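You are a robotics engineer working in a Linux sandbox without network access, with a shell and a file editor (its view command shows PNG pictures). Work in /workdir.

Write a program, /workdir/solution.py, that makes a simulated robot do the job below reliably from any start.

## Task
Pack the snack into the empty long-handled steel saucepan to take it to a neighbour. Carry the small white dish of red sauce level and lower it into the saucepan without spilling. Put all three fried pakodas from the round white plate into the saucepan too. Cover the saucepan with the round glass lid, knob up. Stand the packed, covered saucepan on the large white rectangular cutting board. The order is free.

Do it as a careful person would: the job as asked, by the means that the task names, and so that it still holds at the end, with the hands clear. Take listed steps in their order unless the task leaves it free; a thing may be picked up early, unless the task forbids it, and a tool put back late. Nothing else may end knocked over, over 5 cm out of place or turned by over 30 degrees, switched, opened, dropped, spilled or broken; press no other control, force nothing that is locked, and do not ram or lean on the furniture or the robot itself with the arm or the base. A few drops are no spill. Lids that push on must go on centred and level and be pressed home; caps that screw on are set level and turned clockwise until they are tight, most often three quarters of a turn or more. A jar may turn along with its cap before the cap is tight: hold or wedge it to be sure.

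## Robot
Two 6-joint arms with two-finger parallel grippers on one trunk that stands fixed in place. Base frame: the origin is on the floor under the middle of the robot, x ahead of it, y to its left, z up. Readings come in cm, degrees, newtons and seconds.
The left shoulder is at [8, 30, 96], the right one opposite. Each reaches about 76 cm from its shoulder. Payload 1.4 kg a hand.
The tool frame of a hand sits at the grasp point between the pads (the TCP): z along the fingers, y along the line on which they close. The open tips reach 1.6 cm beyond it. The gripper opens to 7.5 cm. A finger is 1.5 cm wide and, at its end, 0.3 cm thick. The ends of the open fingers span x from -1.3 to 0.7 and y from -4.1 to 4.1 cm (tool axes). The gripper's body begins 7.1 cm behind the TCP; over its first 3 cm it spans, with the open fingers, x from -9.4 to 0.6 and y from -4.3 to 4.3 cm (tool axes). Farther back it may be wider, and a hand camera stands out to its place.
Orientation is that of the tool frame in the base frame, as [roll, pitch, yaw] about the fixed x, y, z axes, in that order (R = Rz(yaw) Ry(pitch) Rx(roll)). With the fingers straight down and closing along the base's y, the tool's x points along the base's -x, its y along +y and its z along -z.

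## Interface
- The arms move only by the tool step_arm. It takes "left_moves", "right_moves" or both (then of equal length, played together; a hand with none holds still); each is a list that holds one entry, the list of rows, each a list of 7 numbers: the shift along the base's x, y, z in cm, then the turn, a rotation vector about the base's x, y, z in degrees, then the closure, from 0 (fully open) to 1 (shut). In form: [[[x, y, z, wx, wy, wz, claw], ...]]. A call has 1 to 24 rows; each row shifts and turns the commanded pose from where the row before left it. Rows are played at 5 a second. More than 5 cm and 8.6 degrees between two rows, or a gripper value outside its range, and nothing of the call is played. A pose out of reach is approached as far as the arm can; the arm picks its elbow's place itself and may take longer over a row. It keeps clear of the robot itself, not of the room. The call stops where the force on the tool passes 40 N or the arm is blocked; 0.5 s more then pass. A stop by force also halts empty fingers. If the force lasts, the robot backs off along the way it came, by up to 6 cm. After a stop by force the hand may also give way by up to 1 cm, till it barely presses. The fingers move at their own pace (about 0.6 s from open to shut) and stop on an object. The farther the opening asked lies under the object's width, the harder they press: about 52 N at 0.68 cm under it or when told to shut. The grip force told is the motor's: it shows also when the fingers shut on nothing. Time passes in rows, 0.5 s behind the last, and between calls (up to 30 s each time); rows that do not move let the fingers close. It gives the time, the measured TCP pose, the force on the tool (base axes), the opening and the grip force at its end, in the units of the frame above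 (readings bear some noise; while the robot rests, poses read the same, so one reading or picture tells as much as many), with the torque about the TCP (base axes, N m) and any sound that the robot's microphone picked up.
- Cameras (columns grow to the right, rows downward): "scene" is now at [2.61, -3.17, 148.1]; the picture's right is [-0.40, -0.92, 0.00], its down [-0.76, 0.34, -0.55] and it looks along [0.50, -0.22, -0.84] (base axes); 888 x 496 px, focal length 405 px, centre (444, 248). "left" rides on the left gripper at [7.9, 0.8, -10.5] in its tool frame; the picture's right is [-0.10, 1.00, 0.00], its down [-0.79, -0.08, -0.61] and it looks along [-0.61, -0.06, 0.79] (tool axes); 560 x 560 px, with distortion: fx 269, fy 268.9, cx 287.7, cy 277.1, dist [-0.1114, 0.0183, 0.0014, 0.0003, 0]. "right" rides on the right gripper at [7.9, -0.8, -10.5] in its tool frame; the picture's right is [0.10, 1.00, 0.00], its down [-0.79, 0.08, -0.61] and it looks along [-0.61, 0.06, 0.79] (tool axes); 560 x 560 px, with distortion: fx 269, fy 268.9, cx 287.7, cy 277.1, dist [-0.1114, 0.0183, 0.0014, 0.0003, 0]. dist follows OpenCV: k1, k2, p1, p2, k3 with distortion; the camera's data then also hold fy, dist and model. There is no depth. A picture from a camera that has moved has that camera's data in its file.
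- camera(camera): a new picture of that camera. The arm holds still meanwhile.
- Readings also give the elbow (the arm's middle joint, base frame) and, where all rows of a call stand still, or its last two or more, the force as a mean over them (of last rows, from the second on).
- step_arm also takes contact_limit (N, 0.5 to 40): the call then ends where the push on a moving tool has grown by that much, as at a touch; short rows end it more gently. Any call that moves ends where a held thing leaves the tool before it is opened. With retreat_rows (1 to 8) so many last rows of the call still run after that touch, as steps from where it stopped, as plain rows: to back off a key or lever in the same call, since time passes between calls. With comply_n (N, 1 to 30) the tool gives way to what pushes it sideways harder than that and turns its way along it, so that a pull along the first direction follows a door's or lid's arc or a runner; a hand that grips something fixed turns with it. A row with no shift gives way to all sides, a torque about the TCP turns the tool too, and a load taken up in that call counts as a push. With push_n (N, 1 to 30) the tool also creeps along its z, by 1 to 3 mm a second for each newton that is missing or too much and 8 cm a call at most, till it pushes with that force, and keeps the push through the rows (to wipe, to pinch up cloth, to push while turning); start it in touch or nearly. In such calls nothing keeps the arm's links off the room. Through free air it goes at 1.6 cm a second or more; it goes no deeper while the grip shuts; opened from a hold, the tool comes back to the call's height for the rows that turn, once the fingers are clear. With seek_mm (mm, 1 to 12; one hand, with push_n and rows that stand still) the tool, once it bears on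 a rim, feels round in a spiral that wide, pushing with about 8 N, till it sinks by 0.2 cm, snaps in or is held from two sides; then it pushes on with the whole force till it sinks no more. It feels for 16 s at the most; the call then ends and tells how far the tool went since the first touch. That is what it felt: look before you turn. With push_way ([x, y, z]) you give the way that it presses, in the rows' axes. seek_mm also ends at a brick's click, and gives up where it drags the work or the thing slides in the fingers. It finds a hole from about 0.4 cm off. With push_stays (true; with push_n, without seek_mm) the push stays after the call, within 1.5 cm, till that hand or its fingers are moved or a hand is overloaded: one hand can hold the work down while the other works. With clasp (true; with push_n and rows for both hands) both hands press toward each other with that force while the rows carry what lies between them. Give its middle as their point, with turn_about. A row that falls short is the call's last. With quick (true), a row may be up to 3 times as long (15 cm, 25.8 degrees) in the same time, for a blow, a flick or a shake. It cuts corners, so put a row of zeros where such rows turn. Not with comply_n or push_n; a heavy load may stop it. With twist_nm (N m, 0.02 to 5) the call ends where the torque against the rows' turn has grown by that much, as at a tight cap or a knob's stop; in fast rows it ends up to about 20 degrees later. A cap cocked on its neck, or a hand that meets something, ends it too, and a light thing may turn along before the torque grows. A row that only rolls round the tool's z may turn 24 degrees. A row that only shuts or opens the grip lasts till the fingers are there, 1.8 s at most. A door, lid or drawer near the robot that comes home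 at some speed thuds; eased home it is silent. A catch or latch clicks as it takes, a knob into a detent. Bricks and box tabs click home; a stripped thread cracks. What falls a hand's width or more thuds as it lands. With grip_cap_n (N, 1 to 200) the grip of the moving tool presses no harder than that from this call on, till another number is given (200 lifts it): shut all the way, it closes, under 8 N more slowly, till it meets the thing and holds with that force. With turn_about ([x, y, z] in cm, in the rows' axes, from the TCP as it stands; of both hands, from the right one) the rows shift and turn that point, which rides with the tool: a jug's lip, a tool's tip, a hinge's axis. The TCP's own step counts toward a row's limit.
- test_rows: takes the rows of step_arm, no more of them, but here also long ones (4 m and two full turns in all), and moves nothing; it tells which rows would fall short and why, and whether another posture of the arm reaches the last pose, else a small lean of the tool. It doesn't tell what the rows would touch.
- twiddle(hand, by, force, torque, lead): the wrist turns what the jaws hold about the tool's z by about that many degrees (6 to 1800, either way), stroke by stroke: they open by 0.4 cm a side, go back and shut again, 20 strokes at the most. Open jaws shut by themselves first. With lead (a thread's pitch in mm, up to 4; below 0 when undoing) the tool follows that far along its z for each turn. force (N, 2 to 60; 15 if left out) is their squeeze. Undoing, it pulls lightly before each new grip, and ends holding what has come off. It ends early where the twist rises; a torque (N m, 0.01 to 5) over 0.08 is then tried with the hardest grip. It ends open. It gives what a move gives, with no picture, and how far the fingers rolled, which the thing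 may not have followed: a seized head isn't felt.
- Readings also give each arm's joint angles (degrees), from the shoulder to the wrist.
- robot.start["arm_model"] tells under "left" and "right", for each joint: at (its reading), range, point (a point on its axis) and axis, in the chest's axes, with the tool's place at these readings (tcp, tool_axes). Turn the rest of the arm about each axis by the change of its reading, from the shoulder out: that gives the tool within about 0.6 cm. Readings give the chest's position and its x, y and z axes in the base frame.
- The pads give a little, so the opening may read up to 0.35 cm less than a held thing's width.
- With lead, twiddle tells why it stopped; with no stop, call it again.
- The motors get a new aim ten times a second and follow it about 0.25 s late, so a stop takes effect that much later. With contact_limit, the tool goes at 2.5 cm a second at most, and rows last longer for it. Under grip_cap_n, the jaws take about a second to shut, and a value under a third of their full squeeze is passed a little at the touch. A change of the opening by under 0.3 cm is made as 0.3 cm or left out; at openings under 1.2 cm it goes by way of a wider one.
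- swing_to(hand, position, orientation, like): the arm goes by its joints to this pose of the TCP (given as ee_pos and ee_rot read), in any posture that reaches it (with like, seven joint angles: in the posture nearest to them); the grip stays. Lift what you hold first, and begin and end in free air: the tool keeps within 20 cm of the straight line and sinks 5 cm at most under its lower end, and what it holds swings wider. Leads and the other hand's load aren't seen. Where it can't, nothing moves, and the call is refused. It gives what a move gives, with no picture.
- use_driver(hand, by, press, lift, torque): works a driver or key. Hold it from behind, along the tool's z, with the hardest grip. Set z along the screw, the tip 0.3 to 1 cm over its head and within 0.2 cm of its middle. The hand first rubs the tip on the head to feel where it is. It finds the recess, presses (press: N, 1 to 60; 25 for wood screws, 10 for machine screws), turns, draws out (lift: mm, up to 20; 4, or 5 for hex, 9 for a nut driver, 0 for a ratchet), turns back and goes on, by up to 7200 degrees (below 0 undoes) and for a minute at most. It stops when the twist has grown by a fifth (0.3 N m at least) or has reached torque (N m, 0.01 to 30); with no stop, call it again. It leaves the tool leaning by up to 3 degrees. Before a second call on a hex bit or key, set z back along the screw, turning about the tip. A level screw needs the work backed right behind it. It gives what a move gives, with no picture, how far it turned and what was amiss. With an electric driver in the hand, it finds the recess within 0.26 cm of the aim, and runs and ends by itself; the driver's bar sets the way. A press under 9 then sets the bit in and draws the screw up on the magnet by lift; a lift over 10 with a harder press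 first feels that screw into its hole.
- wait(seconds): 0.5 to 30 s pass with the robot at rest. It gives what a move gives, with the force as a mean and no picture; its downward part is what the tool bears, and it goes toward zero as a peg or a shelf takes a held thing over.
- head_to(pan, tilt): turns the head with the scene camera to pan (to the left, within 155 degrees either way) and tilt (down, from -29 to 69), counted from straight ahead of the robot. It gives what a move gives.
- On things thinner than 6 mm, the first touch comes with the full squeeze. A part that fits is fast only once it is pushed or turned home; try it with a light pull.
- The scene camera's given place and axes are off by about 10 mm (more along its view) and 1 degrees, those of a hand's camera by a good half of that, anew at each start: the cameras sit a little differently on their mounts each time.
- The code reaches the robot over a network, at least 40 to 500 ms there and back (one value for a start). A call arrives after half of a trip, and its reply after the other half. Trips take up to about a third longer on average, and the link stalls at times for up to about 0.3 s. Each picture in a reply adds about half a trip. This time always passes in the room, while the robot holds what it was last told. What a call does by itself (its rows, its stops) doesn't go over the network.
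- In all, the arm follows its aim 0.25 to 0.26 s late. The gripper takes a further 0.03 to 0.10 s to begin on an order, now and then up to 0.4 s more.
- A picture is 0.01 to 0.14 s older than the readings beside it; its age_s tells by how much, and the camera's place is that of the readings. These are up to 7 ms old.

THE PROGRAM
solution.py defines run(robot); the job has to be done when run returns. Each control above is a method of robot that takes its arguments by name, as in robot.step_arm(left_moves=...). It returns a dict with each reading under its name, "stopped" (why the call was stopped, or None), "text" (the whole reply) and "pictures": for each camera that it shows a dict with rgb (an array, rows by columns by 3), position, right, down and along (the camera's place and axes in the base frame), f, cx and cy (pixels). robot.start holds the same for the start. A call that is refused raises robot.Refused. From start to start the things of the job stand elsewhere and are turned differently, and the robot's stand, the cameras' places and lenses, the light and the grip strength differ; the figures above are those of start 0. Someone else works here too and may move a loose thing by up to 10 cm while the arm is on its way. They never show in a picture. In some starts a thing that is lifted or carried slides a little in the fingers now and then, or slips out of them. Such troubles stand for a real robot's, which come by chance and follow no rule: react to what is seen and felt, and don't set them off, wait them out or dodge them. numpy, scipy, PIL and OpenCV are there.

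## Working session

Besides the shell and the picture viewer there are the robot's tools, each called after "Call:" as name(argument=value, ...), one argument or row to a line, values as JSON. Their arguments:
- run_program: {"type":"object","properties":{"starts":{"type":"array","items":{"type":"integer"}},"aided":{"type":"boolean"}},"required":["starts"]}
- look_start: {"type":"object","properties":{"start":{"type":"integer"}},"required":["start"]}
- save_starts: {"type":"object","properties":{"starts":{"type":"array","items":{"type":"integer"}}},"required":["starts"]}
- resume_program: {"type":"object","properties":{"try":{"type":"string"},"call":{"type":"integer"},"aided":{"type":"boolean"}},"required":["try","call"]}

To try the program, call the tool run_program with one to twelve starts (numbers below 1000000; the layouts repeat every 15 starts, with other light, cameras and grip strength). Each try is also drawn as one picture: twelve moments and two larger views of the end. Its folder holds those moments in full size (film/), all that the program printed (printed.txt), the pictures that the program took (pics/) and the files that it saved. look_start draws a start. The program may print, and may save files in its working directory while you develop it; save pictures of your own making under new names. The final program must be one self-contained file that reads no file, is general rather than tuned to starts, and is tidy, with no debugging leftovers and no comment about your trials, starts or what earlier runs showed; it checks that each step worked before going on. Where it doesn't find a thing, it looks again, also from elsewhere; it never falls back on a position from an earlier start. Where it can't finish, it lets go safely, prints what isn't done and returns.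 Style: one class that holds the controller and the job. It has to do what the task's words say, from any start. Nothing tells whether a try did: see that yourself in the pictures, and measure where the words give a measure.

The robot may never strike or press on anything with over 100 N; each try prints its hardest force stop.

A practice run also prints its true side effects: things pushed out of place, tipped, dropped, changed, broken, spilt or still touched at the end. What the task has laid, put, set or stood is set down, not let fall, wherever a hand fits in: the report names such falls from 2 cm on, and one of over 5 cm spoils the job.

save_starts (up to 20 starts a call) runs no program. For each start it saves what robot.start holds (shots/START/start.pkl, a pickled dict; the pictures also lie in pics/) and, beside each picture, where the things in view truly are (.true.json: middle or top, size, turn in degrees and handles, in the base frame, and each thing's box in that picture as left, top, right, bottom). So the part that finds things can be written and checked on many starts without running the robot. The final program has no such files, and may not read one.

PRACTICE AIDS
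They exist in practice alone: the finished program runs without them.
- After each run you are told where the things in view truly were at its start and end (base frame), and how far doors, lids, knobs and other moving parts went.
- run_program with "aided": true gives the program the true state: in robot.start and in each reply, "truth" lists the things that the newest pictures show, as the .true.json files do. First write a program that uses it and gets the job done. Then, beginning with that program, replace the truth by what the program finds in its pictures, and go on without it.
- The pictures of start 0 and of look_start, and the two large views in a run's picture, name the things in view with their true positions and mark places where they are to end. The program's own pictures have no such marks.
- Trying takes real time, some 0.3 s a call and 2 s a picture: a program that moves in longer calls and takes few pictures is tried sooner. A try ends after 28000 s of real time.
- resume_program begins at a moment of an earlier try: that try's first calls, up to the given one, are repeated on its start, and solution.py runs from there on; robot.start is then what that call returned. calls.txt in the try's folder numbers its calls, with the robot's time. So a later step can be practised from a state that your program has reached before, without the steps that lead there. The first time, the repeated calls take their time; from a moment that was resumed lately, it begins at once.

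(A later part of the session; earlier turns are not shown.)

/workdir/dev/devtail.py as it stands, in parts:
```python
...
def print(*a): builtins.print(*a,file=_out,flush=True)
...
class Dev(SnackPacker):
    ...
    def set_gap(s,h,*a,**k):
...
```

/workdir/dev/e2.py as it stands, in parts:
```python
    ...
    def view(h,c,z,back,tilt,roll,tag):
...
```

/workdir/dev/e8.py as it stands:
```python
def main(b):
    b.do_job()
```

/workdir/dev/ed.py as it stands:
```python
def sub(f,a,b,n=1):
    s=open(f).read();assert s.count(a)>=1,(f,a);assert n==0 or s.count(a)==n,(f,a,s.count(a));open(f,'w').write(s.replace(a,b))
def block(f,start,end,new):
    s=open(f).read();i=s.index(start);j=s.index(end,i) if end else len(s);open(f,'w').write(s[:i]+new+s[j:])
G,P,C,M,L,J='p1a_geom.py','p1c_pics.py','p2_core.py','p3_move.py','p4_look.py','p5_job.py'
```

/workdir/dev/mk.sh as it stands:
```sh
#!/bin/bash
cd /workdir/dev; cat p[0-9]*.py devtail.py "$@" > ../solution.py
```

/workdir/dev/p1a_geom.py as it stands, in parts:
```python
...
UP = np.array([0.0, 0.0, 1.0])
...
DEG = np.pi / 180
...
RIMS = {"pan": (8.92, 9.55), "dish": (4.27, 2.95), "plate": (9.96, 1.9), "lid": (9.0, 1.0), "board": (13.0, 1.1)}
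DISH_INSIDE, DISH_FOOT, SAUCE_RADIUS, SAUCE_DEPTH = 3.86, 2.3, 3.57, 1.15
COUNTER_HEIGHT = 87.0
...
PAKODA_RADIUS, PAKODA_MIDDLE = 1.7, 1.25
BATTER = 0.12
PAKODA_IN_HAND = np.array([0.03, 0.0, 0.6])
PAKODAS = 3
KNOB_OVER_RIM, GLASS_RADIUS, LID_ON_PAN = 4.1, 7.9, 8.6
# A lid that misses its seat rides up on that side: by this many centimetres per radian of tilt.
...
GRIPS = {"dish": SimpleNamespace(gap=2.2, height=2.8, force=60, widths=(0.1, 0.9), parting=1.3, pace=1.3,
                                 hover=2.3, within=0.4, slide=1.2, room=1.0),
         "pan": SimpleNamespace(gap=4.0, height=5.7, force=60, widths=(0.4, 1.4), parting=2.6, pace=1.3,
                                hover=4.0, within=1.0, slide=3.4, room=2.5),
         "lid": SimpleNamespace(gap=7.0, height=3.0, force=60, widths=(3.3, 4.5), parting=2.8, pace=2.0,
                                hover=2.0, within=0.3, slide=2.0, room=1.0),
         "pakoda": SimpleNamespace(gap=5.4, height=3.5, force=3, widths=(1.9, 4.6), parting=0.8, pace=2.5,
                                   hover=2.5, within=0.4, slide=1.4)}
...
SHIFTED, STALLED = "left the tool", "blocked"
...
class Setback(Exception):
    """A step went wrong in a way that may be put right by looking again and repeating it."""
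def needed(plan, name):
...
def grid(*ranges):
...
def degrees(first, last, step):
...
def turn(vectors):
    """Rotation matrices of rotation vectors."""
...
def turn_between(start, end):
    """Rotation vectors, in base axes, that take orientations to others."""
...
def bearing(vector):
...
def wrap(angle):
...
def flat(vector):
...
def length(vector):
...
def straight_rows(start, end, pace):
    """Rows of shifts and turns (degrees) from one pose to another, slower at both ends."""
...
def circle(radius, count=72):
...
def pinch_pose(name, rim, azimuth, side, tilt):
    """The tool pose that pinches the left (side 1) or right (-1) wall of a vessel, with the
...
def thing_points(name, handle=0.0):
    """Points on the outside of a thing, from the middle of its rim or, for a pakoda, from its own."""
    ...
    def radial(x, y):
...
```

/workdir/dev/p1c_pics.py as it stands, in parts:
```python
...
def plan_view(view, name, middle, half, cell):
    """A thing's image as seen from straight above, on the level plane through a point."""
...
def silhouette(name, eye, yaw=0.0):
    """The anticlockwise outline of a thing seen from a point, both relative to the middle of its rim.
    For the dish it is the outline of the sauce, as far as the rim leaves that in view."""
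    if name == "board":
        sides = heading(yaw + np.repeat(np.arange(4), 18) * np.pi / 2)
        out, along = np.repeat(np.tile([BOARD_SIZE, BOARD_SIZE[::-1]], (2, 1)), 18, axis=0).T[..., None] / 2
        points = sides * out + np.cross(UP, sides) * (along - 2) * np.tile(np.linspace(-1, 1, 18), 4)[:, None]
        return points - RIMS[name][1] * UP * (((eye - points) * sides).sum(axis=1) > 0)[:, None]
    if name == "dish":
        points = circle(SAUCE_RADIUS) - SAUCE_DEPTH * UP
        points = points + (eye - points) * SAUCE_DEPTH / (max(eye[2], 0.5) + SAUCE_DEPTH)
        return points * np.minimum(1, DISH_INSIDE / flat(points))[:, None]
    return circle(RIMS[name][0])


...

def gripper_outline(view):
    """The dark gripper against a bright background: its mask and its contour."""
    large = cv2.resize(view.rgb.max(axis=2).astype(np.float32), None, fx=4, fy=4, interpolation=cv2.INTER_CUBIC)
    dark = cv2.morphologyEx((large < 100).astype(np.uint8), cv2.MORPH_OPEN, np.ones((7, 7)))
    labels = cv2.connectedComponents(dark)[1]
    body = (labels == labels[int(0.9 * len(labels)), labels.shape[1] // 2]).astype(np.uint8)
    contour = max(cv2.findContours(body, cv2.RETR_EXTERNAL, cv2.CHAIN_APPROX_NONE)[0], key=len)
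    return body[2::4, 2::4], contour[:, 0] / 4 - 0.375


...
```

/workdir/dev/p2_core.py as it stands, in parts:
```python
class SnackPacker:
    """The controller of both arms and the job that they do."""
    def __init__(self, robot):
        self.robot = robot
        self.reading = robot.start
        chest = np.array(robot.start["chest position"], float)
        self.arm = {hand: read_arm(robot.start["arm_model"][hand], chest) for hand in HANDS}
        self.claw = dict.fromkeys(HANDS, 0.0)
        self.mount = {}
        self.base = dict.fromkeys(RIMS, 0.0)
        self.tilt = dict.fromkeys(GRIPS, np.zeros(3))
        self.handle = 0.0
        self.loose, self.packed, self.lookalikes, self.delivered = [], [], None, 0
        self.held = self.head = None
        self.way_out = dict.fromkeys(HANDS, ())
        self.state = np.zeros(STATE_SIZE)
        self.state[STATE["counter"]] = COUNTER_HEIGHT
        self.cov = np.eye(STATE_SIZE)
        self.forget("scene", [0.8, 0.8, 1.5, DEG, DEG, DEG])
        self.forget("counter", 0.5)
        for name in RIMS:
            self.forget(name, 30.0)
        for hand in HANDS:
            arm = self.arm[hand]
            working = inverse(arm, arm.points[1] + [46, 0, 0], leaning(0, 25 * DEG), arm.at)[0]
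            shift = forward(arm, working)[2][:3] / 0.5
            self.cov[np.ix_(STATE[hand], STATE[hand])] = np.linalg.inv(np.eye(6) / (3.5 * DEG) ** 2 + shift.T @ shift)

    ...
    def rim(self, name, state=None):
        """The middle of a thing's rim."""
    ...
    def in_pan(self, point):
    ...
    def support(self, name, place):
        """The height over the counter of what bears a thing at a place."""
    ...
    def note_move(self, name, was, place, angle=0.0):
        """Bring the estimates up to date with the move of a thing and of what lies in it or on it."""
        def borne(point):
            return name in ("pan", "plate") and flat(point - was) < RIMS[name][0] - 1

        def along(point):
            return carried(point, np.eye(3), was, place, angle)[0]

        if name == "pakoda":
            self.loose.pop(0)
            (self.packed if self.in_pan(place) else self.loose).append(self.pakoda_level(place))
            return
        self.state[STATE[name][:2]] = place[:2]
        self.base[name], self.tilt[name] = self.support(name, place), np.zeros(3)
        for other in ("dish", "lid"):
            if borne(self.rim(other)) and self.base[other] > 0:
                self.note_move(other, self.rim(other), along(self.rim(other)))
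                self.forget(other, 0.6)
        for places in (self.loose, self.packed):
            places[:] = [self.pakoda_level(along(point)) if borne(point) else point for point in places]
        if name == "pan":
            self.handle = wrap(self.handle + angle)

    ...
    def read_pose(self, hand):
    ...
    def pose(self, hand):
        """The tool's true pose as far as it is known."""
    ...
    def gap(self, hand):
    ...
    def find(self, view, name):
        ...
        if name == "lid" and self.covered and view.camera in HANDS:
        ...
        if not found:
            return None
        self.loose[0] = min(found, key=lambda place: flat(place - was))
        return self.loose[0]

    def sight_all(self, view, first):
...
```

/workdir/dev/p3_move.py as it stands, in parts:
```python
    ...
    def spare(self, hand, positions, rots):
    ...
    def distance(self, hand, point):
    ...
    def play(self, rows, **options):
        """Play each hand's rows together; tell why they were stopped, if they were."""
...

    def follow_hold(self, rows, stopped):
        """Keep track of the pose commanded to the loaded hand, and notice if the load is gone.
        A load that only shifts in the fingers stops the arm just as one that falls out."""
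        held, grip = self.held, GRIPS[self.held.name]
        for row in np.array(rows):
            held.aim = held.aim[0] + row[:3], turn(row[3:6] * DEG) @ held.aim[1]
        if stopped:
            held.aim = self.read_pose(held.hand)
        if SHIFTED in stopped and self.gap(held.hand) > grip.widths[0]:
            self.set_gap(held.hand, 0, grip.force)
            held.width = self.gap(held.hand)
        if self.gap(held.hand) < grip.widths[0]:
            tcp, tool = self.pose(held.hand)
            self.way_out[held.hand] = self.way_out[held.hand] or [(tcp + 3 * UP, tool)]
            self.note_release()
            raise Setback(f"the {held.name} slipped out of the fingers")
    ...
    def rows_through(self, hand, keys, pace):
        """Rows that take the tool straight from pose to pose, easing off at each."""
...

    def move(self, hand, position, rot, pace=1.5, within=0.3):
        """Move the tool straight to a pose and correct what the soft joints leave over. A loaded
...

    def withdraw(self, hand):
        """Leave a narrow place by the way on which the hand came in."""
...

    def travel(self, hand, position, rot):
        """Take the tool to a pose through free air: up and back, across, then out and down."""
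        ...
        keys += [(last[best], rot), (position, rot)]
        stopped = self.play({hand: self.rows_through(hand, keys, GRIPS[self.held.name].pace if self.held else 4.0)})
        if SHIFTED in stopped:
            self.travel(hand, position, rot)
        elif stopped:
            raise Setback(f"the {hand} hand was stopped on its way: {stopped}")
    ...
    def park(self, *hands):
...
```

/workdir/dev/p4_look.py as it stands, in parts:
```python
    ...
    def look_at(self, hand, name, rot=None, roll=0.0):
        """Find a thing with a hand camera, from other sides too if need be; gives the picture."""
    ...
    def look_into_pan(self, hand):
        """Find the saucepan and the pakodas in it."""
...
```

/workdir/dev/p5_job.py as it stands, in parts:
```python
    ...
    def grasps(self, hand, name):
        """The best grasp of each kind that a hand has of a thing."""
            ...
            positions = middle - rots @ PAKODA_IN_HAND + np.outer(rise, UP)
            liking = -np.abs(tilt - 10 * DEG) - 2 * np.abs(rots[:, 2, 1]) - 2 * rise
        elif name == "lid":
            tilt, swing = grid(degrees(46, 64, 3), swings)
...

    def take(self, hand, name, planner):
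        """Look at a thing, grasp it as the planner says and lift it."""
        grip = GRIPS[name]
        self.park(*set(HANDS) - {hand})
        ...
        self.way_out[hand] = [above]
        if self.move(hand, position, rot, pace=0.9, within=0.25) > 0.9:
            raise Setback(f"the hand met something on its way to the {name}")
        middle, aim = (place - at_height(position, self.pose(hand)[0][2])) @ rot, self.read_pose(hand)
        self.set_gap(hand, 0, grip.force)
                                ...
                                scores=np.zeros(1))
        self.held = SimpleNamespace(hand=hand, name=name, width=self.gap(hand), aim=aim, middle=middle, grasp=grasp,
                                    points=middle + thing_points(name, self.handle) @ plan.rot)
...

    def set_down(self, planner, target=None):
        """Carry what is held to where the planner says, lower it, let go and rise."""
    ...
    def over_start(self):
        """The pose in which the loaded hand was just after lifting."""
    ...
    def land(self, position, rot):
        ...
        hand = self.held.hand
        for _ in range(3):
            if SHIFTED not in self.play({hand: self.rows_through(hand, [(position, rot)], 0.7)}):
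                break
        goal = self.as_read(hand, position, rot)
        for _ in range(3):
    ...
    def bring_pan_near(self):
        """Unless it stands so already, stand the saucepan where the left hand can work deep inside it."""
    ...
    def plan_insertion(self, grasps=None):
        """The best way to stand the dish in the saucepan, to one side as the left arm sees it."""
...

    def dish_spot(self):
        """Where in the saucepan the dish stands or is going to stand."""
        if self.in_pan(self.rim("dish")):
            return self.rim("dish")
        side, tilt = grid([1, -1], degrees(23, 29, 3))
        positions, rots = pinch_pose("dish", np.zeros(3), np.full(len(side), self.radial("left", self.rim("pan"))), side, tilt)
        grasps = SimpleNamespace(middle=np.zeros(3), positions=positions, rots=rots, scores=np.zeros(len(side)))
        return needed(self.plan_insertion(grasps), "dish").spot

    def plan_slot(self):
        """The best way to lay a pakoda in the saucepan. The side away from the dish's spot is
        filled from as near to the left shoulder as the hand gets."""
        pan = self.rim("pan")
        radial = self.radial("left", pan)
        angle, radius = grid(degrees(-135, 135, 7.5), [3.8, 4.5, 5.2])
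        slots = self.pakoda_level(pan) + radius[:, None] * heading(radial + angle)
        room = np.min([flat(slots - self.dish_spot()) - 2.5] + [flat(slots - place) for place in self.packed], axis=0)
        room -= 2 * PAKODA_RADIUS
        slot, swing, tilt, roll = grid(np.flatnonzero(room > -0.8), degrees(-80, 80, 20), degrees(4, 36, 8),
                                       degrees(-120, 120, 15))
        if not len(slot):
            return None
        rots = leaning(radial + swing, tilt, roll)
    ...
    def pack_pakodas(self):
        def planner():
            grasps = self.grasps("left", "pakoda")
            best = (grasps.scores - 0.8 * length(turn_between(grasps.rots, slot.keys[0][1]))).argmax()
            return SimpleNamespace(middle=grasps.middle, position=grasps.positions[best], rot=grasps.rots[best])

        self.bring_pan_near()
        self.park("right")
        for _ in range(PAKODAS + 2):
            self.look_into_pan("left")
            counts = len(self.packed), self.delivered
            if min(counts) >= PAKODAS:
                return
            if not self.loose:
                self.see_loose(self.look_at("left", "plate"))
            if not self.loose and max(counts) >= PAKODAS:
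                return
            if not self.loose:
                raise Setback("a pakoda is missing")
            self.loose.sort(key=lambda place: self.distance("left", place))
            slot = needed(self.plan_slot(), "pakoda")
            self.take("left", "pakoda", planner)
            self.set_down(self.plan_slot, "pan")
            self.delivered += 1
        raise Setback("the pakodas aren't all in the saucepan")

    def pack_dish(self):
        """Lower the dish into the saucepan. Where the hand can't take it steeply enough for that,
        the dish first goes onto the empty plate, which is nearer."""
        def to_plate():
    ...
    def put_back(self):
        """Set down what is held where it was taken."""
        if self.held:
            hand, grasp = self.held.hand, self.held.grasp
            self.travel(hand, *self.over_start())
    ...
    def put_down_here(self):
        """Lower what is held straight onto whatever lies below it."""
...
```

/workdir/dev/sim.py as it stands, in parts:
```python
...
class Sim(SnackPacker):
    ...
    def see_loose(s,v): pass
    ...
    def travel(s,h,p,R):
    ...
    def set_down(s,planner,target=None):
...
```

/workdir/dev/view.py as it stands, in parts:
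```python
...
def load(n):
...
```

```bash
cd /workdir/dev; cat > t_tc2.py <<'E'
import sys,pickle,glob,numpy as np
h='left'
for d in sorted(sum([glob.glob(f'/workdir/runs/{int(r):03d}_start*') for r in sys.argv[1:]],[])):
    D=pickle.load(open(d+'/log.pkl','rb'));M=D['moves'];n=0
    for i,m in enumerate(M):
        if m['kw'].get('grip_cap_n')==3 and M[i-1]['kw'].get('grip_cap_n')!=3:
            j=i-1
            while np.array(M[j]['kw']['left_moves'][0])[:,2].sum()>-2: j-=1
            z=M[i-1]['read']['left_ee_pos'][2];n+=1
            if n>7: break
            print(d[14:],m['call'],' '.join(f"{np.array(k['kw']['left_moves'][0])[:,2].sum():.2f}>{k['read']['left_ee_pos'][2]-z:.2f}/{k['read']['left_contact_force'][2]:.0f}" for k in M[j:i]),'| close',*[f"{k['read']['left_finger_gap']}/{k['read']['left_contact_force'][2]:.0f}/{k['read']['left_ee_pos'][2]-z:.2f}" for k in M[i:i+3] if k['kw'].get('grip_cap_n')==3])
E
python3 t_tc2.py 21 22 | cut -c1-170 | grep -E "start(1|5|12|36|42|26|29|38|0) "; python3 - <<'E'
import pickle,glob,numpy as np
for d in sorted(glob.glob('/workdir/runs/02[12]_start*'))[::2]:
    D=pickle.load(open(d+'/log.pkl','rb'))
    T=[t for t in D['start']['truth'] if t['name']=='pakoda'];P=[t for t in D['start']['truth'] if t['name']=='side plate'][0]
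    print(d[14:],P['yaw'],[(np.round(np.array(t['centre'][:2])-P['centre'][:2],1).tolist(),t['yaw']) for t in T])
E
```

```text
021_start26 62 -3.46>0.19/1 -0.29>0.00/4 | close 3.15/2/0.00 3.15/2/0.00
021_start26 84 -3.46>0.12/2 -0.25>0.00/4 | close 2.73/3/-0.10 2.73/4/-0.10
021_start26 104 -3.51>0.00/4 | close 3.09/1/-0.07 3.09/-0/-0.07
021_start29 61 -3.63>0.00/1 | close 2.99/-0/-0.30 2.99/0/-0.30
021_start29 80 -3.50>0.00/3 | close 3.22/1/0.00 3.22/2/0.00
021_start29 102 -3.57>0.00/5 | close 3.04/-0/-0.04 3.04/-0/-0.04
021_start36 61 -3.22>0.00/0 | close 3.36/1/-0.01 3.36/1/-0.01
021_start36 64 -3.22>-1.07/0 0.00>-1.08/1 0.00>-1.08/1 2.51>0.00/0 | close 2.62/1/0.04 2.62/1/0.03
021_start36 92 -3.25>0.27/1 -0.45>0.24/3 -0.42>0.22/2 -0.40>0.20/2 -0.38>0.21/4 -0.39>0.07/9 -0.25>0.00/9 | close 4.29/8/-0.17 4.29/9/-0.17
021_start36 111 -3.44>0.29/2 -0.39>0.01/2 -0.11>0.00/3 -0.10>0.00/4 -0.10>0.00/3 | close 2.72/4/-0.14 2.72/3/-0.14
021_start36 139 -3.59>0.11/0 -0.24>0.02/3 -0.15>0.00/2 | close 3.14/2/-0.11 3.14/1/-0.11
021_start38 62 -3.48>0.62/1 -0.40>0.00/4 | close 3.36/1/0.01 3.36/2/0.00
021_start38 79 -3.29>0.98/1 -1.12>0.00/2 | close 3.59/2/-0.06 3.59/2/-0.06
021_start38 102 -3.54>0.10/2 -0.29>0.00/3 | close 2.5/1/-0.10 2.5/2/-0.11
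021_start38 118 -3.40>0.40/3 -0.47>0.27/7 -0.34>0.00/7 | close 3.22/6/-0.11 3.22/6/-0.13
021_start38 146 -3.45>0.00/5 | close 0.08/0/-0.04 0.08/0/-0.04
021_start38 162 -3.25>0.00/2 -0.15>0.02/2 -0.17>0.00/-0 | close 3.36/-0/-0.03 3.36/0/-0.03
021_start42 66 -3.35>0.31/1 -0.54>0.10/-0 -0.33>0.00/0 | close 3.28/0/-0.01 3.28/-0/-0.01
021_start42 88 -3.44>0.08/4 -0.32>0.07/6 -0.31>0.05/3 -0.29>0.04/4 -0.28>0.03/4 -0.27>0.01/4 -0.25>0.01/8 -0.25>0.00/6 | close 3.46/9/-0.02 3.46/9/-0.02
021_start42 111 -3.48>0.00/3 | close 2.81/1/0.02 2.81/1/0.02
022_start0 28 -3.25>0.31/1 -0.17>0.00/1 | close 2.74/0/-0.10 2.74/0/-0.11
022_start0 41 -3.88>0.00/1 | close 2.76/1/-0.28 2.76/2/-0.28
022_start0 54 -3.64>0.31/2 -0.11>-0.04/3 0.24>0.00/2 | close 0.0/-1/-0.09 0.0/0/-0.09
022_start0 67 -3.62>-0.05/4 0.25>-0.04/1 0.24>0.00/-2 | close 3.31/-0/-0.01 3.31/-0/0.00
022_start0 80 -3.43>-0.26/4 0.28>-0.19/2 0.21>0.00/-1 | close 3.26/0/0.02 3.31/1/0.03
022_start0 93 -3.16>0.41/1 -0.25>0.00/1 | close 0.02/-1/0.20 0.02/0/0.20
022_start0 108 -3.45>-0.25/3 0.26>-0.22/2 0.23>-0.21/0 0.22>0.07/1 -0.06>0.00/-0 | close 3.38/1/-0.05 3.38/0/-0.05
022_start1 34 -3.46>0.18/2 -0.38>0.06/4 -0.26>0.05/5 -0.25>0.05/6 -0.25>0.05/4 -0.25>0.01/2 -0.21>0.01/7 -0.21>0.00/8 | close 2.74/7/-0.11 2.74/6/-0.11
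022_start1 55 -3.14>0.11/0 -0.43>0.09/4 -0.41>0.08/2 -0.40>0.07/4 -0.39>0.06/2 -0.38>0.03/5 -0.35>0.02/4 -0.34>0.00/6 | close 3.11/5/-0.08 3.11/5/-0.08
022_start1 72 -3.44>0.14/2 -0.48>0.06/2 -0.40>0.04/5 -0.38>0.03/4 -0.37>0.03/6 -0.37>0.00/6 | close 2.74/8/-0.12 2.74/7/-0.12
022_start1 92 -3.10>0.08/4 -0.38>0.05/4 -0.35>0.04/6 -0.34>0.03/6 -0.33>0.03/6 -0.33>0.02/7 -0.32>0.01/9 -0.31>0.00/10 | close 2.66/6/-0.07 2.66/8/-0.07
022_start1 111 -3.58>0.09/2 -0.37>0.07/4 -0.35>0.05/6 -0.33>0.04/6 -0.32>0.03/4 -0.31>0.02/8 -0.30>0.00/7 | close 3.55/10/-0.12 3.53/9/-0.12
022_start1 130 -3.58>0.24/5 -0.35>0.22/5 -0.33>0.22/6 -0.33>0.21/5 -0.32>0.20/5 -0.31>0.17/7 -0.28>0.16/10 -0.27>0.00/12 | close 2.81/9/-0.01 2.81/7/-0.01
022_start1 145 -3.51>0.03/4 -0.26>0.02/5 -0.25>0.00/5 | close 3.4/4/-0.14 3.4/4/-0.14
022_start12 34 -3.48>0.12/3 -0.33>0.11/1 -0.32>0.11/4 -0.32>0.10/5 -0.31>0.08/4 -0.29>0.07/8 -0.28>0.06/7 -0.27>0.00/6 | close 3.14/9/-0.07 3.14/9/-0.07
022_start12 55 -3.33>0.10/1 -0.42>0.09/0 -0.41>0.06/1 -0.38>0.03/1 -0.35>0.01/5 -0.33>0.00/6 -0.32>0.00/8 -0.32>0.00/9 | close 3.13/6/-0.08 3.13/6/-0.08
022_start12 76 -3.35>0.37/1 -0.60>0.10/0 -0.33>0.07/2 -0.30>0.06/2 -0.29>0.05/3 -0.28>0.00/4 | close 2.69/4/-0.17 2.69/4/-0.18
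022_start12 93 -3.33>0.25/1 -0.48>0.04/5 -0.27>0.03/4 -0.26>0.02/4 -0.25>0.01/3 -0.24>0.00/6 | close 3.34/4/-0.20 3.34/5/-0.20
022_start12 112 -3.78>0.05/1 -0.35>0.05/6 -0.35>0.03/7 -0.33>0.02/8 -0.32>0.00/7 -0.30>0.03/7 -0.33>0.01/7 -0.31>0.00/10 | close 2.74/10/-0.16 2.74/10/-0.16
022_start12 134 -3.32>0.21/1 -0.44>0.08/4 -0.31>0.07/5 -0.30>0.05/7 -0.28>0.04/5 -0.27>0.03/6 -0.26>0.02/7 -0.25>0.00/5 | close 2.63/6/-0.23 2.62/6/-0.23
022_start12 155 -3.40>0.11/3 -0.39>0.12/3 -0.40>0.10/1 -0.38>0.07/2 -0.35>0.05/1 -0.33>0.04/4 -0.32>0.03/6 -0.31>0.00/8 | close 2.66/7/-0.09 2.68/6/-0.10
022_start5 33 -3.65>0.11/1 -0.52>0.10/5 -0.51>0.07/7 -0.48>0.05/8 -0.46>0.04/11 -0.45>0.02/12 -0.43>0.00/12 | close 3.35/14/-0.14 3.35/13/-0.13
022_start5 54 -3.45>0.12/3 -0.44>0.10/3 -0.42>0.09/6 -0.41>0.08/6 -0.40>0.05/7 -0.37>0.03/10 -0.35>0.02/12 -0.34>0.00/12 | close 2.65/10/-0.14 2.65/10/-0.14
022_start5 73 -3.52>0.11/3 -0.43>0.09/7 -0.41>0.08/7 -0.40>0.06/7 -0.38>0.05/9 -0.37>0.03/10 -0.35>0.02/11 -0.34>0.00/11 | close 2.72/12/-0.09 2.72/12/-0.09
022_start5 92 -3.24>0.30/3 -0.61>0.09/2 -0.40>0.08/3 -0.39>0.07/4 -0.38>0.07/7 -0.38>0.04/10 -0.35>0.00/11 -0.31>0.00/13 | close 4.25/10/-0.05 4.25/10/-0.05
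022_start5 110 -3.55>0.09/4 -0.45>0.06/6 -0.42>0.05/6 -0.41>0.04/8 -0.40>0.03/10 -0.39>0.02/9 -0.38>0.00/10 | close 4.21/12/-0.06 4.21/11/-0.06
022_start5 129 -3.69>0.10/5 -0.48>0.07/6 -0.45>0.03/5 -0.41>0.03/6 -0.41>0.03/9 -0.41>0.00/12 -0.38>0.00/12 | close 4.48/11/-0.05 4.48/12/-0.05
022_start5 148 -3.65>0.10/4 -0.48>0.08/6 -0.46>0.06/9 -0.44>0.05/9 -0.43>0.01/9 -0.39>0.00/10 | close 3.37/12/-0.06 3.37/11/-0.06
021_start18 -90.0 [([-2.5, 4.0], -90.0), ([-2.5, -4.0], -90.0), ([4.0, 0.0], -90.0)]
021_start28 -90.0 [([-2.5, 4.0], -90.0), ([-2.5, -4.0], -90.0), ([4.0, 0.0], -90.0)]
021_start30 -90.0 [([-2.5, 4.0], -90.0), ([-2.5, -4.0], -90.0), ([4.0, 0.0], -90.0)]
021_start32 -90.0 [([-2.5, 4.0], -90.0), ([-2.5, -4.0], -90.0), ([4.0, 0.0], -90.0)]
021_start35 -90.0 [([-2.5, 4.0], -90.0), ([-2.5, -4.0], -90.0), ([4.0, 0.0], -90.0)]
021_start38 -90.0 [([-2.5, 4.0], -90.0), ([-2.5, -4.0], -90.0), ([4.0, 0.0], -90.0)]
022_start0 -90.0 [([-2.5, 4.0], -90.0), ([-2.5, -4.0], -90.0), ([4.0, 0.0], -90.0)]
022_start12 -90.0 [([-2.5, 4.0], -90.0), ([-2.5, -4.0], -90.0), ([4.0, 0.0], -90.0)]
022_start5 -90.0 [([-2.5, 4.0], -90.0), ([-2.5, -4.0], -90.0), ([4.0, 0.0], -90.0)]
```

```bash
cd /workdir/dev; mkdir -p bak4; cp p*.py bak4/; cat > e.py <<'E'
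from ed import *
# constants
sub(G,'PAKODA_IN_HAND = np.array([0.03, 0.0, 0.6])\nPAKODAS = 3\n',
 'PAKODA_IN_HAND = np.array([-0.15, 0.0, 0.6])\nPAKODAS = 3\n'
 '# A pakoda held across its narrow side opens the jaws less than this; held otherwise it may pop out.\nPAKODA_NARROW = 3.0\n'
 '# The jaws close by at least this much when the flared rim of the saucepan slides down to their tips.\nPAN_SLID = 0.14\n')
sub(G,'widths=(1.9, 4.6)','widths=(1.9, 3.9)')
sub(G,'within=0.4, slide=1.2, room=1.0)','within=0.4, slide=1.7, room=1.0)')
sub(G,'DISH_INSIDE, DISH_FOOT, SAUCE_RADIUS, SAUCE_DEPTH = 3.86, 2.3, 3.57, 1.15','DISH_INSIDE, DISH_BELLY, DISH_FOOT, SAUCE_RADIUS, SAUCE_DEPTH = 3.86, 3.1, 2.3, 3.57, 1.15')
sub(G,'''    if name == "pan":
        points = np.vstack([points, np.outer(''','''    if name == "dish":
        points = np.vstack([points, circle(DISH_BELLY, 24) - (height - PAKODA_MIDDLE) * UP, -height * UP])
    if name == "pan":
        points = np.vstack([points, np.outer(''')
# pictures
sub(P,'def gripper_outline(view):','''def narrow_side(view, place):
    """The direction across which a pakoda is narrowest, as a complex number with twice its angle.
    The more oblong the pakoda, the larger the number."""
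    plan = plan_view(view, "pakoda", place, 3.5, 0.15)
    batter = ((plan.image > BATTER) & plan.seen & (flat(plan.points - place) < 2.5)).astype(np.uint8)
    batter = cv2.morphologyEx(batter, cv2.MORPH_CLOSE, cv2.getStructuringElement(cv2.MORPH_ELLIPSE, (11, 11)))
    points, eye = plan.points[batter > 0] @ [1, 1j, 0], view.position - place
    return (PAKODA_MIDDLE * (eye @ [1, 1j, 0]) / eye[2]) ** 2 - 4 * np.mean((points - points.mean()) ** 2)


def gripper_outline(view):''')
sub(C,'        self.handle = 0.0\n','        self.handle, self.narrow = 0.0, 0j\n')
sub(C,'''        self.loose[0] = min(found, key=lambda place: flat(place - was))
''','''        self.loose[0] = min(found, key=lambda place: flat(place - was))
        self.narrow = 0.6 * self.narrow + narrow_side(view, self.loose[0])
''')
# moving
block(M,'    def follow_hold(self, rows, stopped):','        if SHIFTED in stopped and self.gap(held.hand) > grip.widths[0]:','''    def follow_hold(self, rows, stopped):
        """Keep track of the pose commanded to the loaded hand, and notice if the load slides or is gone.
        A stop takes back the lead by which the soft arm bears its load; that slack is noted.
        A load that only shifts in the fingers stops the arm just as one that falls out."""
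        held, grip, reached = self.held, GRIPS[self.held.name], self.read_pose(self.held.hand)
        for row in np.array(rows):
            held.aim = held.aim[0] + row[:3], turn(row[3:6] * DEG) @ held.aim[1]
        held.slack = straight_rows(reached, held.aim, 1.2) if STALLED in stopped and held.aim[0][2] > reached[0][2] else []
        if stopped:
            held.aim = reached
        if held.name == "pan" and not held.slid and grip.widths[0] < self.gap(held.hand) < held.width - PAN_SLID:
            held.slid, drop = True, 0.75 * grip.slide * UP @ self.pose(held.hand)[1]
            held.middle, held.points = held.middle - drop, held.points - drop
            raise Setback("the saucepan slid in the fingers")
''')
block(M,'    def move(self, hand, position, rot, pace=1.5, within=0.3):','    def withdraw(self, hand):','''    def go(self, hand, keys, pace):
        """Take the tool through poses; a loaded arm that has stalled first takes up its slack."""
        return self.play({hand: (self.held.slack if self.held else []) + self.rows_through(hand, keys, pace)})

    def move(self, hand, position, rot, pace=1.5, within=0.3, tries=8):
        """Move the tool straight to a pose and correct what the soft joints leave over. A loaded
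        arm that stalls below the pose tries again. Gives the distance by which it stays short."""
        corrected = 0.0
        for count in range(tries):
            stopped = self.go(hand, [(position, rot)], pace)
            tcp, tool = self.pose(hand)
            miss = max(length(position - tcp), 0.2 * length(turn_between(tool, rot)) / DEG)
            corrected += miss
            sagged = STALLED in stopped and self.held and tcp[2] < position[2]
            if not sagged and (miss < within or (stopped and SHIFTED not in stopped) or (count > 2 and corrected > 3)):
                break
        return length(position - tcp)

''')
sub(M,'    def travel(self, hand, position, rot):','    def travel(self, hand, position, rot, tries=3):')
sub(M,'''        stopped = self.play({hand: self.rows_through(hand, keys, GRIPS[self.held.name].pace if self.held else 4.0)})
        if SHIFTED in stopped:
            self.travel(hand, position, rot)
''','''        stopped = self.go(hand, keys, GRIPS[self.held.name].pace if self.held else 4.0)
        if tries > 1 and self.held and (SHIFTED in stopped or self.held.slack):
            self.travel(hand, position, rot, tries - 1)
''')
# job
sub(J,'''            liking = -np.abs(tilt - 10 * DEG) - 2 * np.abs(rots[:, 2, 1]) - 2 * rise
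''','''            across = np.cos(2 * bearing(rots[:, :, 1]) - np.angle(self.narrow))
            liking = 2 * across - np.abs(tilt - 8 * DEG) - 2 * np.abs(rots[:, 2, 1]) - 2 * rise
''')
sub(J,'''    def take(self, hand, name, planner):
        """Look at a thing, grasp it as the planner says and lift it."""
''','''    def grasp(self, hand, name, planner):
        """Look at a thing and grasp it as the planner says."""
''')
sub(J,'''        if self.move(hand, position, rot, pace=0.9, within=0.25) > 0.9:
            raise Setback(f"the hand met something on its way to the {name}")
''','''        if self.move(hand, position, rot, pace=0.9, within=0.25, tries=3 if name == "pakoda" else 8) > 0.9:
            raise Setback(f"the hand met something on its way to the {name}")
        over = self.pose(hand)[0][2] - position[2]
        if name == "pakoda" and over > 0.2:
            # Fingertips that press on the floor would stall under so light a squeeze.
            self.play({hand: [np.r_[1.6 * over * UP, 0, 0, 0], np.zeros(6)]})
''')
block(J,'        self.held = SimpleNamespace(hand=hand, name=name, width','    def set_down(self, planner, target=None):','''        self.held = SimpleNamespace(hand=hand, name=name, width=self.gap(hand), middle=middle, grasp=grasp, aim=aim,
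                                    points=middle + thing_points(name, self.handle) @ plan.rot, slack=[], slid=False)

    def take(self, hand, name, planner):
        """Grasp a thing and lift it. A pakoda that feels wide is grasped anew, across its other side."""
        self.grasp(hand, name, planner)
        if name == "pakoda" and self.gap(hand) > PAKODA_NARROW:
            self.narrow = -2 * np.exp(2j * bearing(self.held.grasp.rots[0][:, 1]))
            self.held = None
            self.set_gap(hand, GRIPS[name].gap)
            self.grasp(hand, name, planner)
        self.lift()

    def lift(self):
        """Raise what is held clear of its support."""
        hand, name, grip = self.held.hand, self.held.name, GRIPS[self.held.name]
        position, rot = self.over_start()
        self.way_out[hand] = ()
        self.move(hand, position, rot, pace=0.8, within=grip.within + 0.4)
        if position[2] - self.pose(hand)[0][2] > 0.6 * grip.hover:
            raise Setback(f"the {name} doesn't come up")

''')
sub(J,'''        for _ in range(3):
            if SHIFTED not in self.play({hand: self.rows_through(hand, [(position, rot)], 0.7)}):
                break
''','''        for count in range(3):
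            stopped = self.play({hand: self.rows_through(hand, [(position, rot)], 0.7)})
            lags = not count and not stopped and 0.6 < self.pose(hand)[0][2] - position[2] < 2
            if not lags and SHIFTED not in stopped:
                break
''')
block(J,'    def dish_spot(self):','    def plan_slot(self):','''    def dish_spot(self):
        """Where in the saucepan the dish stands or is going to stand; None if there is no room for it."""
        if self.in_pan(self.rim("dish")):
            return self.rim("dish")
        side, tilt = grid([1, -1], degrees(23, 29, 3))
        azimuth = np.full(len(side), self.radial("left", self.rim("pan")))
        positions, rots = pinch_pose("dish", np.zeros(3), azimuth, side, tilt)
        plan = self.plan_insertion(SimpleNamespace(middle=np.zeros(3), positions=positions, rots=rots,
                                                   scores=np.zeros(len(side))))
        return plan and plan.spot

    def unpack_one(self):
        """Choose a pakoda that lies in the dish's way to be laid anew, the innermost first."""
        packed = sorted(self.packed, key=lambda place: flat(place - self.rim("pan")))
        for k in [*range(len(packed)), 0]:
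            self.packed = packed[:k] + packed[k + 1:]
            if self.dish_spot() is not None:
                break
        self.loose.insert(0, packed[k])
        self.delivered -= 1

''')
sub(J,'''        room = np.min([flat(slots - self.dish_spot()) - 2.5] + [flat(slots - place) for place in self.packed], axis=0)
''','''        dish = needed(self.dish_spot(), "dish")
        room = np.min([flat(slots - dish) - 2.5] + [flat(slots - place) for place in self.packed], axis=0)
''')
block(J,'''        self.bring_pan_near()
        self.park("right")''','    def pack_dish(self):','''        self.bring_pan_near()
        self.park("right")
        for _ in range(PAKODAS + 4):
            self.look_into_pan("left")
            self.loose.sort(key=lambda place: self.distance("left", place))
            if self.packed and self.dish_spot() is None:
                self.unpack_one()
            counts = len(self.packed), self.delivered
            if min(counts) >= PAKODAS:
                return
            if not self.loose:
                self.see_loose(self.look_at("left", "plate"))
            if not self.loose and max(counts) >= PAKODAS:
                return
            if not self.loose:
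                raise Setback("a pakoda is missing")
            slot = needed(self.plan_slot(), "pakoda")
            self.take("left", "pakoda", planner)
            self.set_down(self.plan_slot, "pan")
            self.delivered += 1
        raise Setback("the pakodas aren't all in the saucepan")

''')
sub(J,'best = (grasps.scores - 0.8 * length(','best = (grasps.scores - 0.4 * length(')
sub(J,'''        """Set down what is held where it was taken."""
        if self.held:
''','''        """Set down what is held where it was taken or, if the fingers barely hold it, where it is."""
        if self.held and self.held.slid:
            self.put_down_here()
        elif self.held:
''')
E
python3 e.py && ./mk.sh e8.py && cat sim.py | head -70
```

```text
# kinematic stand-in for the robot: checks the planning on all layouts
exec(open('off.py').read())
import lay,time,traceback
START=pickle.load(open('../shots/0/start.pkl','rb'));MOUNT=V.load(10)['mount'];PIC=V.load(10)['log'][0]['pic']
class Kin:
    def __init__(s):
        s.start=START;s.r={k:v for k,v in START.items() if k!='pictures'};s.t=0;s.calls=0
    def step_arm(s,**kw):
        b=s.b;s.calls+=1
        for h in HANDS:
            if h+'_moves' not in kw: continue
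            p,R=b.read_pose(h);q=b.joints(h);rows=np.array(kw[h+'_moves'][0])
            assert length(rows[:,:3]).max()<=5 and length(rows[:,3:6]).max()<=8.6
            for row in rows:
                p=p+row[:3];R=turn(row[3:6]*DEG)@R;q,miss=inverse(b.arm[h],p,R,q)
                if miss>.3: s.log.append(f'MISS{miss:.1f}')
                s.elbow=min(s.elbow,q[2]/DEG)
            p,R=forward(b.arm[h],q)[:2];J=np.zeros(7);J[JOINTS]=q/DEG;g=7.5*(1-rows[-1,6])
            s.r={**s.r,h+'_ee_pos':p,h+'_ee_rot':Rotation.from_matrix(R).as_euler('xyz',degrees=True),h+'_joint angles':J,h+'_finger_gap':g if g>0 else s.width,'stopped':None}
        s.t+=len(rows)*.2+.9
        return s.r
    def head_to(s,**k): return s.r
    class Refused(Exception): pass
class Sim(SnackPacker):
    def __init__(s,l,off=None):
        r=Kin();SnackPacker.__init__(s,r);r.b=s;r.log=[];r.elbow=180;s.mount=MOUNT
        for h in HANDS:
            v=read_picture(PIC);v.hidden=cv2.dilate(MOUNT[h].masks[max(MOUNT[h].masks)],np.ones((15,15)))>0;MOUNT[h].view=v
            if off is not None: s.state[STATE[h]]=off
        for n in ('pan','dish','plate','lid','board'): s.state[STATE[n][:2]]=l[n];s.forget(n,.3)
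        s.handle=l['handle']*DEG;s.loose=[s.pakoda_level(p) for p in l['pakodas']]
    def calibrate_mount(s,h): return True
    def prepare(s):
        s.move_both({h:(at_height(s.pose(h)[0],103),leaning(s.radial(h,s.pose(h)[0]),25*DEG)) for h in HANDS});s.move_both({h:s.park_pose(h) for h in HANDS})
    def survey(s): pass
    def see_loose(s,v): pass
    def calibrate(s): pass
    def picture(s,c): return None
    def find(s,v,n): return s.place_of(n)
    def sight(s,v,n,**k): return s.place_of(n)
    def sight_all(s,v,n): return s.place_of(n)
    def see_pakodas(s,v,known,*a): return known
    def land(s,p,R): s.move(s.held.hand,p,R);return 0
    def recover(s): raise RuntimeError('setback')
    def travel(s,h,p,R):
        try: SnackPacker.travel(s,h,p,R)
        except Setback:
            a,A=s.pose(h);print('TRAVEL',a,np.array(posture(s.arm[h],a,A))/[1,DEG,DEG,DEG],p,np.array(posture(s.arm[h],p,R))/[1,DEG,DEG,DEG],s.spare(h,a,A),s.spare(h,p,R),length(turn_between(A,R))/DEG,traceback.extract_stack()[-2].name);raise
    def look(s,h,pts,rots):
        SnackPacker.look(s,h,pts,rots);p,R=s.pose(h);m=s.mount[h];e=p+R@m.position;d=e-pts.mean(0)
        if VERB: s.robot.log.append(f'(see {s.in_view(m.view,e,m.axes@R.T,pts).mean():.2f} el{np.degrees(np.arctan2(d[2],flat(d))):.0f} d{length(d):.0f})')
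    def take(s,h,n,planner):
        s.robot.width={'dish':.3,'pan':.7,'lid':3.9,'pakoda':3.3}[n];SnackPacker.take(s,h,n,planner)
        g=s.held.grasp;R=g.rots[0];p=g.positions[0]
        if n!='pakoda': s.robot.log.append(f'\n   {n} th{np.degrees(np.arccos(-R[2,2])):.0f} sw{wrap(bearing(R[:,2])-s.radial(h,p))/DEG:.0f} sp{s.spare(h,p,R):.1f}')
    def set_down(s,planner,target=None):
        h,n=s.held.hand,s.held.name;pl=planner()
        if pl is not None and n!='pakoda':
            P=np.array([k[0] for k in pl.keys])[None];R=np.array([k[1] for k in pl.keys])[None];P,R=between(P,R,5)
            room=clearance(placed(hand_points(s.gap(h)+GRIPS[n].parting,s.mount[h],.6),P,R),s.obstacles('floors','counter',*s.parts(n))).min()
            d=pl.spot-s.rim('pan');w=f'r{flat(d):.1f}@{wrap(bearing(d)-s.radial(h,s.rim("pan")))/DEG:.0f}' if target=='pan' else f'{pl.spot[:2].round(1)} d{s.distance("left" if target!="board" else h,pl.spot):.1f}'
            s.robot.log.append(('\n   pak' if n=='pakoda' else '')+f'-> {w} room{room:.1f} sp{s.spare(h,P,R).min():.1f} sc{pl.score:.1f}')
        SnackPacker.set_down(s,planner,target)
VERB='v' in sys.argv
LID={1:[44.5,-49.5]}
if __name__=='__main__':
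  for k in eval(sys.argv[1]):
    l=lay.layout(k);b=Sim(l);t=time.time()
    try: b.do_job()
    except RuntimeError: pass
```

```bash
cd /workdir/dev; python3 - <<'E'
from ed import *
sub('sim.py','def travel(s,h,p,R):\n        try: SnackPacker.travel(s,h,p,R)','def travel(s,h,p,R,*a):\n        try: SnackPacker.travel(s,h,p,R,*a)')
sub('sim.py',"'pakoda':3.3}[n]","'pakoda':2.8}[n]")
sub('sim.py',"        if n!='pakoda': s.robot.log.append(f'\\n   {n} th","        if n=='pakoda': s.robot.log.append(f'\\n   take th{np.degrees(np.arccos(-R[2,2])):.0f} close{wrap(2*bearing(R[:,1]))/2/DEG:.0f} ytilt{np.degrees(R[2,1]):.0f} z{p[2]:.1f} sp{s.spare(h,p,R):.1f}')\n        if n!='pakoda': s.robot.log.append(f'\\n   {n} th")
sub('sim.py',"('\\n   pak' if n=='pakoda' else '')+","")
E
tail -5 sim.py; nproc; (for l in "[0,1,2,3]" "[4,5,6,7]" "[8,9,10,11]" "[12,13,14]"; do python3 sim.py "$l" > /tmp/sim_$(echo $l|tr -d '[],').txt 2>&1 & done; wait); cat /tmp/sim_0123.txt /tmp/sim_4567.txt /tmp/sim_891011.txt /tmp/sim_121314.txt | grep -v -E "^   (lid|pan)" | cut -c1-130
```

```text
    l=lay.layout(k);b=Sim(l);t=time.time()
    try: b.do_job()
    except RuntimeError: pass
    except Exception: traceback.print_exc()
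    print(k,f'd{flat(l["pan"]-[8,30]):.1f} hd{l["handle"]} T{b.robot.t:.0f} calls{b.robot.calls} elbow{b.robot.elbow:.0f} cpu{time.time()-t:.0f}',*b.robot.log)
2
The job is done.
0 d52.7 hd172.0 T269 calls112 elbow43 cpu59 
   take th4 close4 ytilt4 z89.5 sp3.9 
   take th4 close-6 ytilt-4 z89.5 sp3.1 
   take th4 close10 ytilt-4 z89.5 sp0.9 
   dish th42 sw-5 sp2.3 -> [51.5 21.3] d44.3 room2.8 sp10.5 sc0.0 
   dish th25 sw28 sp7.1 -> r3.1@75 room0.6 sp1.4 sc-0.7 
The job is done.
1 d59.5 hd-175.0 T284 calls117 elbow42 cpu62 
   take th4 close7 ytilt3 z89.5 sp3.4 
   take th4 close-12 ytilt-4 z89.5 sp3.1 
   take th10 close-15 ytilt10 z89.8 sp2.0 
   dish th45 sw-4 sp1.4 -> [51.5 16.3] d45.6 room2.7 sp10.8 sc0.0 
   dish th28 sw-25 sp7.3 -> r3.1@-75 room0.6 sp1.1 sc-0.4 
The job is done.
2 d50.1 hd-101.0 T239 calls100 elbow16 cpu42 
   take th4 close0 ytilt4 z89.5 sp2.4 
   take th4 close-29 ytilt4 z89.5 sp0.9 
   take th16 close-14 ytilt16 z90.1 sp2.2 
   dish th45 sw-4 sp0.9 -> [56.5 26.3] d48.6 room2.7 sp10.5 sc0.0 
   dish th28 sw-25 sp4.5 -> r3.1@-65 room0.5 sp1.3 sc-1.0 
The job is done.
3 d52.3 hd-163.0 T269 calls112 elbow44 cpu36 
   take th4 close4 ytilt4 z89.5 sp3.9 
   take th4 close-6 ytilt-4 z89.5 sp3.1 
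   take th4 close10 ytilt-4 z89.5 sp0.9 
   dish th39 sw4 sp2.1 -> [51.5 21.3] d44.3 room2.8 sp11.9 sc0.0 
   dish th28 sw25 sp8.3 -> r3.1@85 room0.5 sp0.9 sc-0.7 
The job is done.
4 d52.5 hd0.0 T253 calls102 elbow41 cpu54 
   take th4 close6 ytilt3 z89.5 sp4.7 
   take th4 close-5 ytilt-4 z89.5 sp1.1 
   take th4 close-7 ytilt4 z89.5 sp2.7 
   dish th33 sw0 sp1.5 -> r3.1@-55 room0.4 sp6.1 sc-1.7 
The job is done.
5 d52.4 hd0.0 T266 calls111 elbow37 cpu61 
   take th4 close4 ytilt4 z89.5 sp3.9 
   take th4 close-6 ytilt-4 z89.5 sp3.1 
   take th4 close10 ytilt-4 z89.5 sp0.9 
   dish th39 sw4 sp2.1 -> [51.5 21.3] d44.3 room2.8 sp11.9 sc0.0 
   dish th25 sw28 sp7.1 -> r3.1@75 room0.6 sp0.9 sc-0.7 
The job is done.
6 d52.5 hd0.0 T267 calls112 elbow41 cpu52 
   take th4 close6 ytilt3 z89.5 sp4.7 
   take th4 close-5 ytilt-4 z89.5 sp1.1 
   take th4 close3 ytilt-4 z89.5 sp1.0 
   dish th36 sw-8 sp1.8 -> [46.5 16.3] d40.8 room2.8 sp10.6 sc0.0 
   dish th25 sw28 sp8.0 -> r3.1@55 room0.6 sp2.1 sc-0.7 
TRAVEL [55.38 16.18 92.32] [48.75 -5.59 -0.87 95.06] [ 43.54  -1.61 100.22] [ 47.24  -5.98 -32.73 107.19] 1.8155299945863916 0.561
Setback: the left hand has no free way
7 d55.9 hd0.0 T120 calls51 elbow48 cpu24 
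   take th4 close7 ytilt3 z89.5 sp3.4 
   take th4 close-12 ytilt-4 z89.5 sp3.1 
   take th10 close-5 ytilt-10 z89.8 sp2.8
The job is done.
8 d52.4 hd0.0 T267 calls111 elbow38 cpu56 
   take th4 close4 ytilt4 z89.5 sp3.9 
   take th4 close-6 ytilt-4 z89.5 sp3.1 
   take th4 close10 ytilt-4 z89.5 sp0.9 
   dish th48 sw-18 sp2.2 -> [51.5 21.3] d44.3 room2.7 sp7.0 sc0.0 
   dish th25 sw28 sp7.1 -> r3.1@75 room0.6 sp1.3 sc-0.7 
The job is done.
9 d54.7 hd178.0 T266 calls112 elbow43 cpu61 
   take th4 close4 ytilt4 z89.5 sp3.9 
   take th4 close-6 ytilt-4 z89.5 sp3.1 
   take th4 close10 ytilt-4 z89.5 sp0.9 
   dish th42 sw-5 sp2.3 -> [51.5 21.3] d44.3 room2.8 sp10.5 sc0.0 
   dish th25 sw28 sp7.1 -> r3.1@75 room0.6 sp1.4 sc-0.7 
The job is done.
10 d49.2 hd0.0 T272 calls113 elbow43 cpu53 
   take th4 close10 ytilt4 z89.5 sp4.0 
   take th4 close-10 ytilt-4 z89.5 sp4.0 
   take th4 close16 ytilt-4 z89.5 sp0.9 
   dish th36 sw-8 sp1.6 -> [51.5 26.3] d43.6 room2.8 sp10.0 sc0.0 
   dish th28 sw25 sp8.4 -> r3.1@85 room0.5 sp0.8 sc-0.8 
The job is done.
11 d46.3 hd0.0 T266 calls112 elbow43 cpu32 
   take th4 close-4 ytilt-4 z89.5 sp4.2 
   take th4 close7 ytilt4 z89.5 sp4.1 
   take th4 close12 ytilt-4 z89.5 sp2.1 
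   dish th31 sw-2 sp1.6 -> [51.5 31.3] d43.5 room2.9 sp8.7 sc0.0 
   dish th28 sw25 sp8.4 -> r3.1@65 room0.4 sp3.8 sc-1.1 
TRAVEL [55.38 16.18 92.32] [48.75 -5.59 -0.87 95.06] [ 43.75  -1.62 100.22] [ 47.38  -5.73 -32.72 107.16] 1.8155299946612118 0.567
Setback: the left hand has no free way
12 d53.0 hd-168.0 T118 calls51 elbow48 cpu35 
   take th4 close7 ytilt3 z89.5 sp3.4 
   take th4 close-12 ytilt-4 z89.5 sp3.1 
   take th10 close-5 ytilt-10 z89.8 sp2.8
The job is done.
13 d51.2 hd176.0 T267 calls111 elbow42 cpu61 
   take th4 close10 ytilt4 z89.5 sp4.0 
   take th4 close-10 ytilt-4 z89.5 sp4.0 
   take th4 close16 ytilt-4 z89.5 sp0.9 
   dish th45 sw17 sp1.6 -> [51.5 26.3] d43.6 room2.7 sp7.7 sc0.0 
   dish th25 sw28 sp7.4 -> r3.1@85 room0.6 sp0.5 sc-0.7 
TRAVEL [55.5  26.15 92.01] [ 48.86   0.79   0.38 105.39] [ 43.2    0.36 100.22] [ 46.03  -8.02 -32.79 107.48] 0.921896544022951 0.
Setback: the left hand has no free way
14 d52.1 hd150.0 T121 calls50 elbow37 cpu40 
   take th4 close10 ytilt4 z89.5 sp4.0 
   take th4 close-10 ytilt-4 z89.5 sp4.0 
   take th4 close16 ytilt-4 z89.5 sp0.9
```

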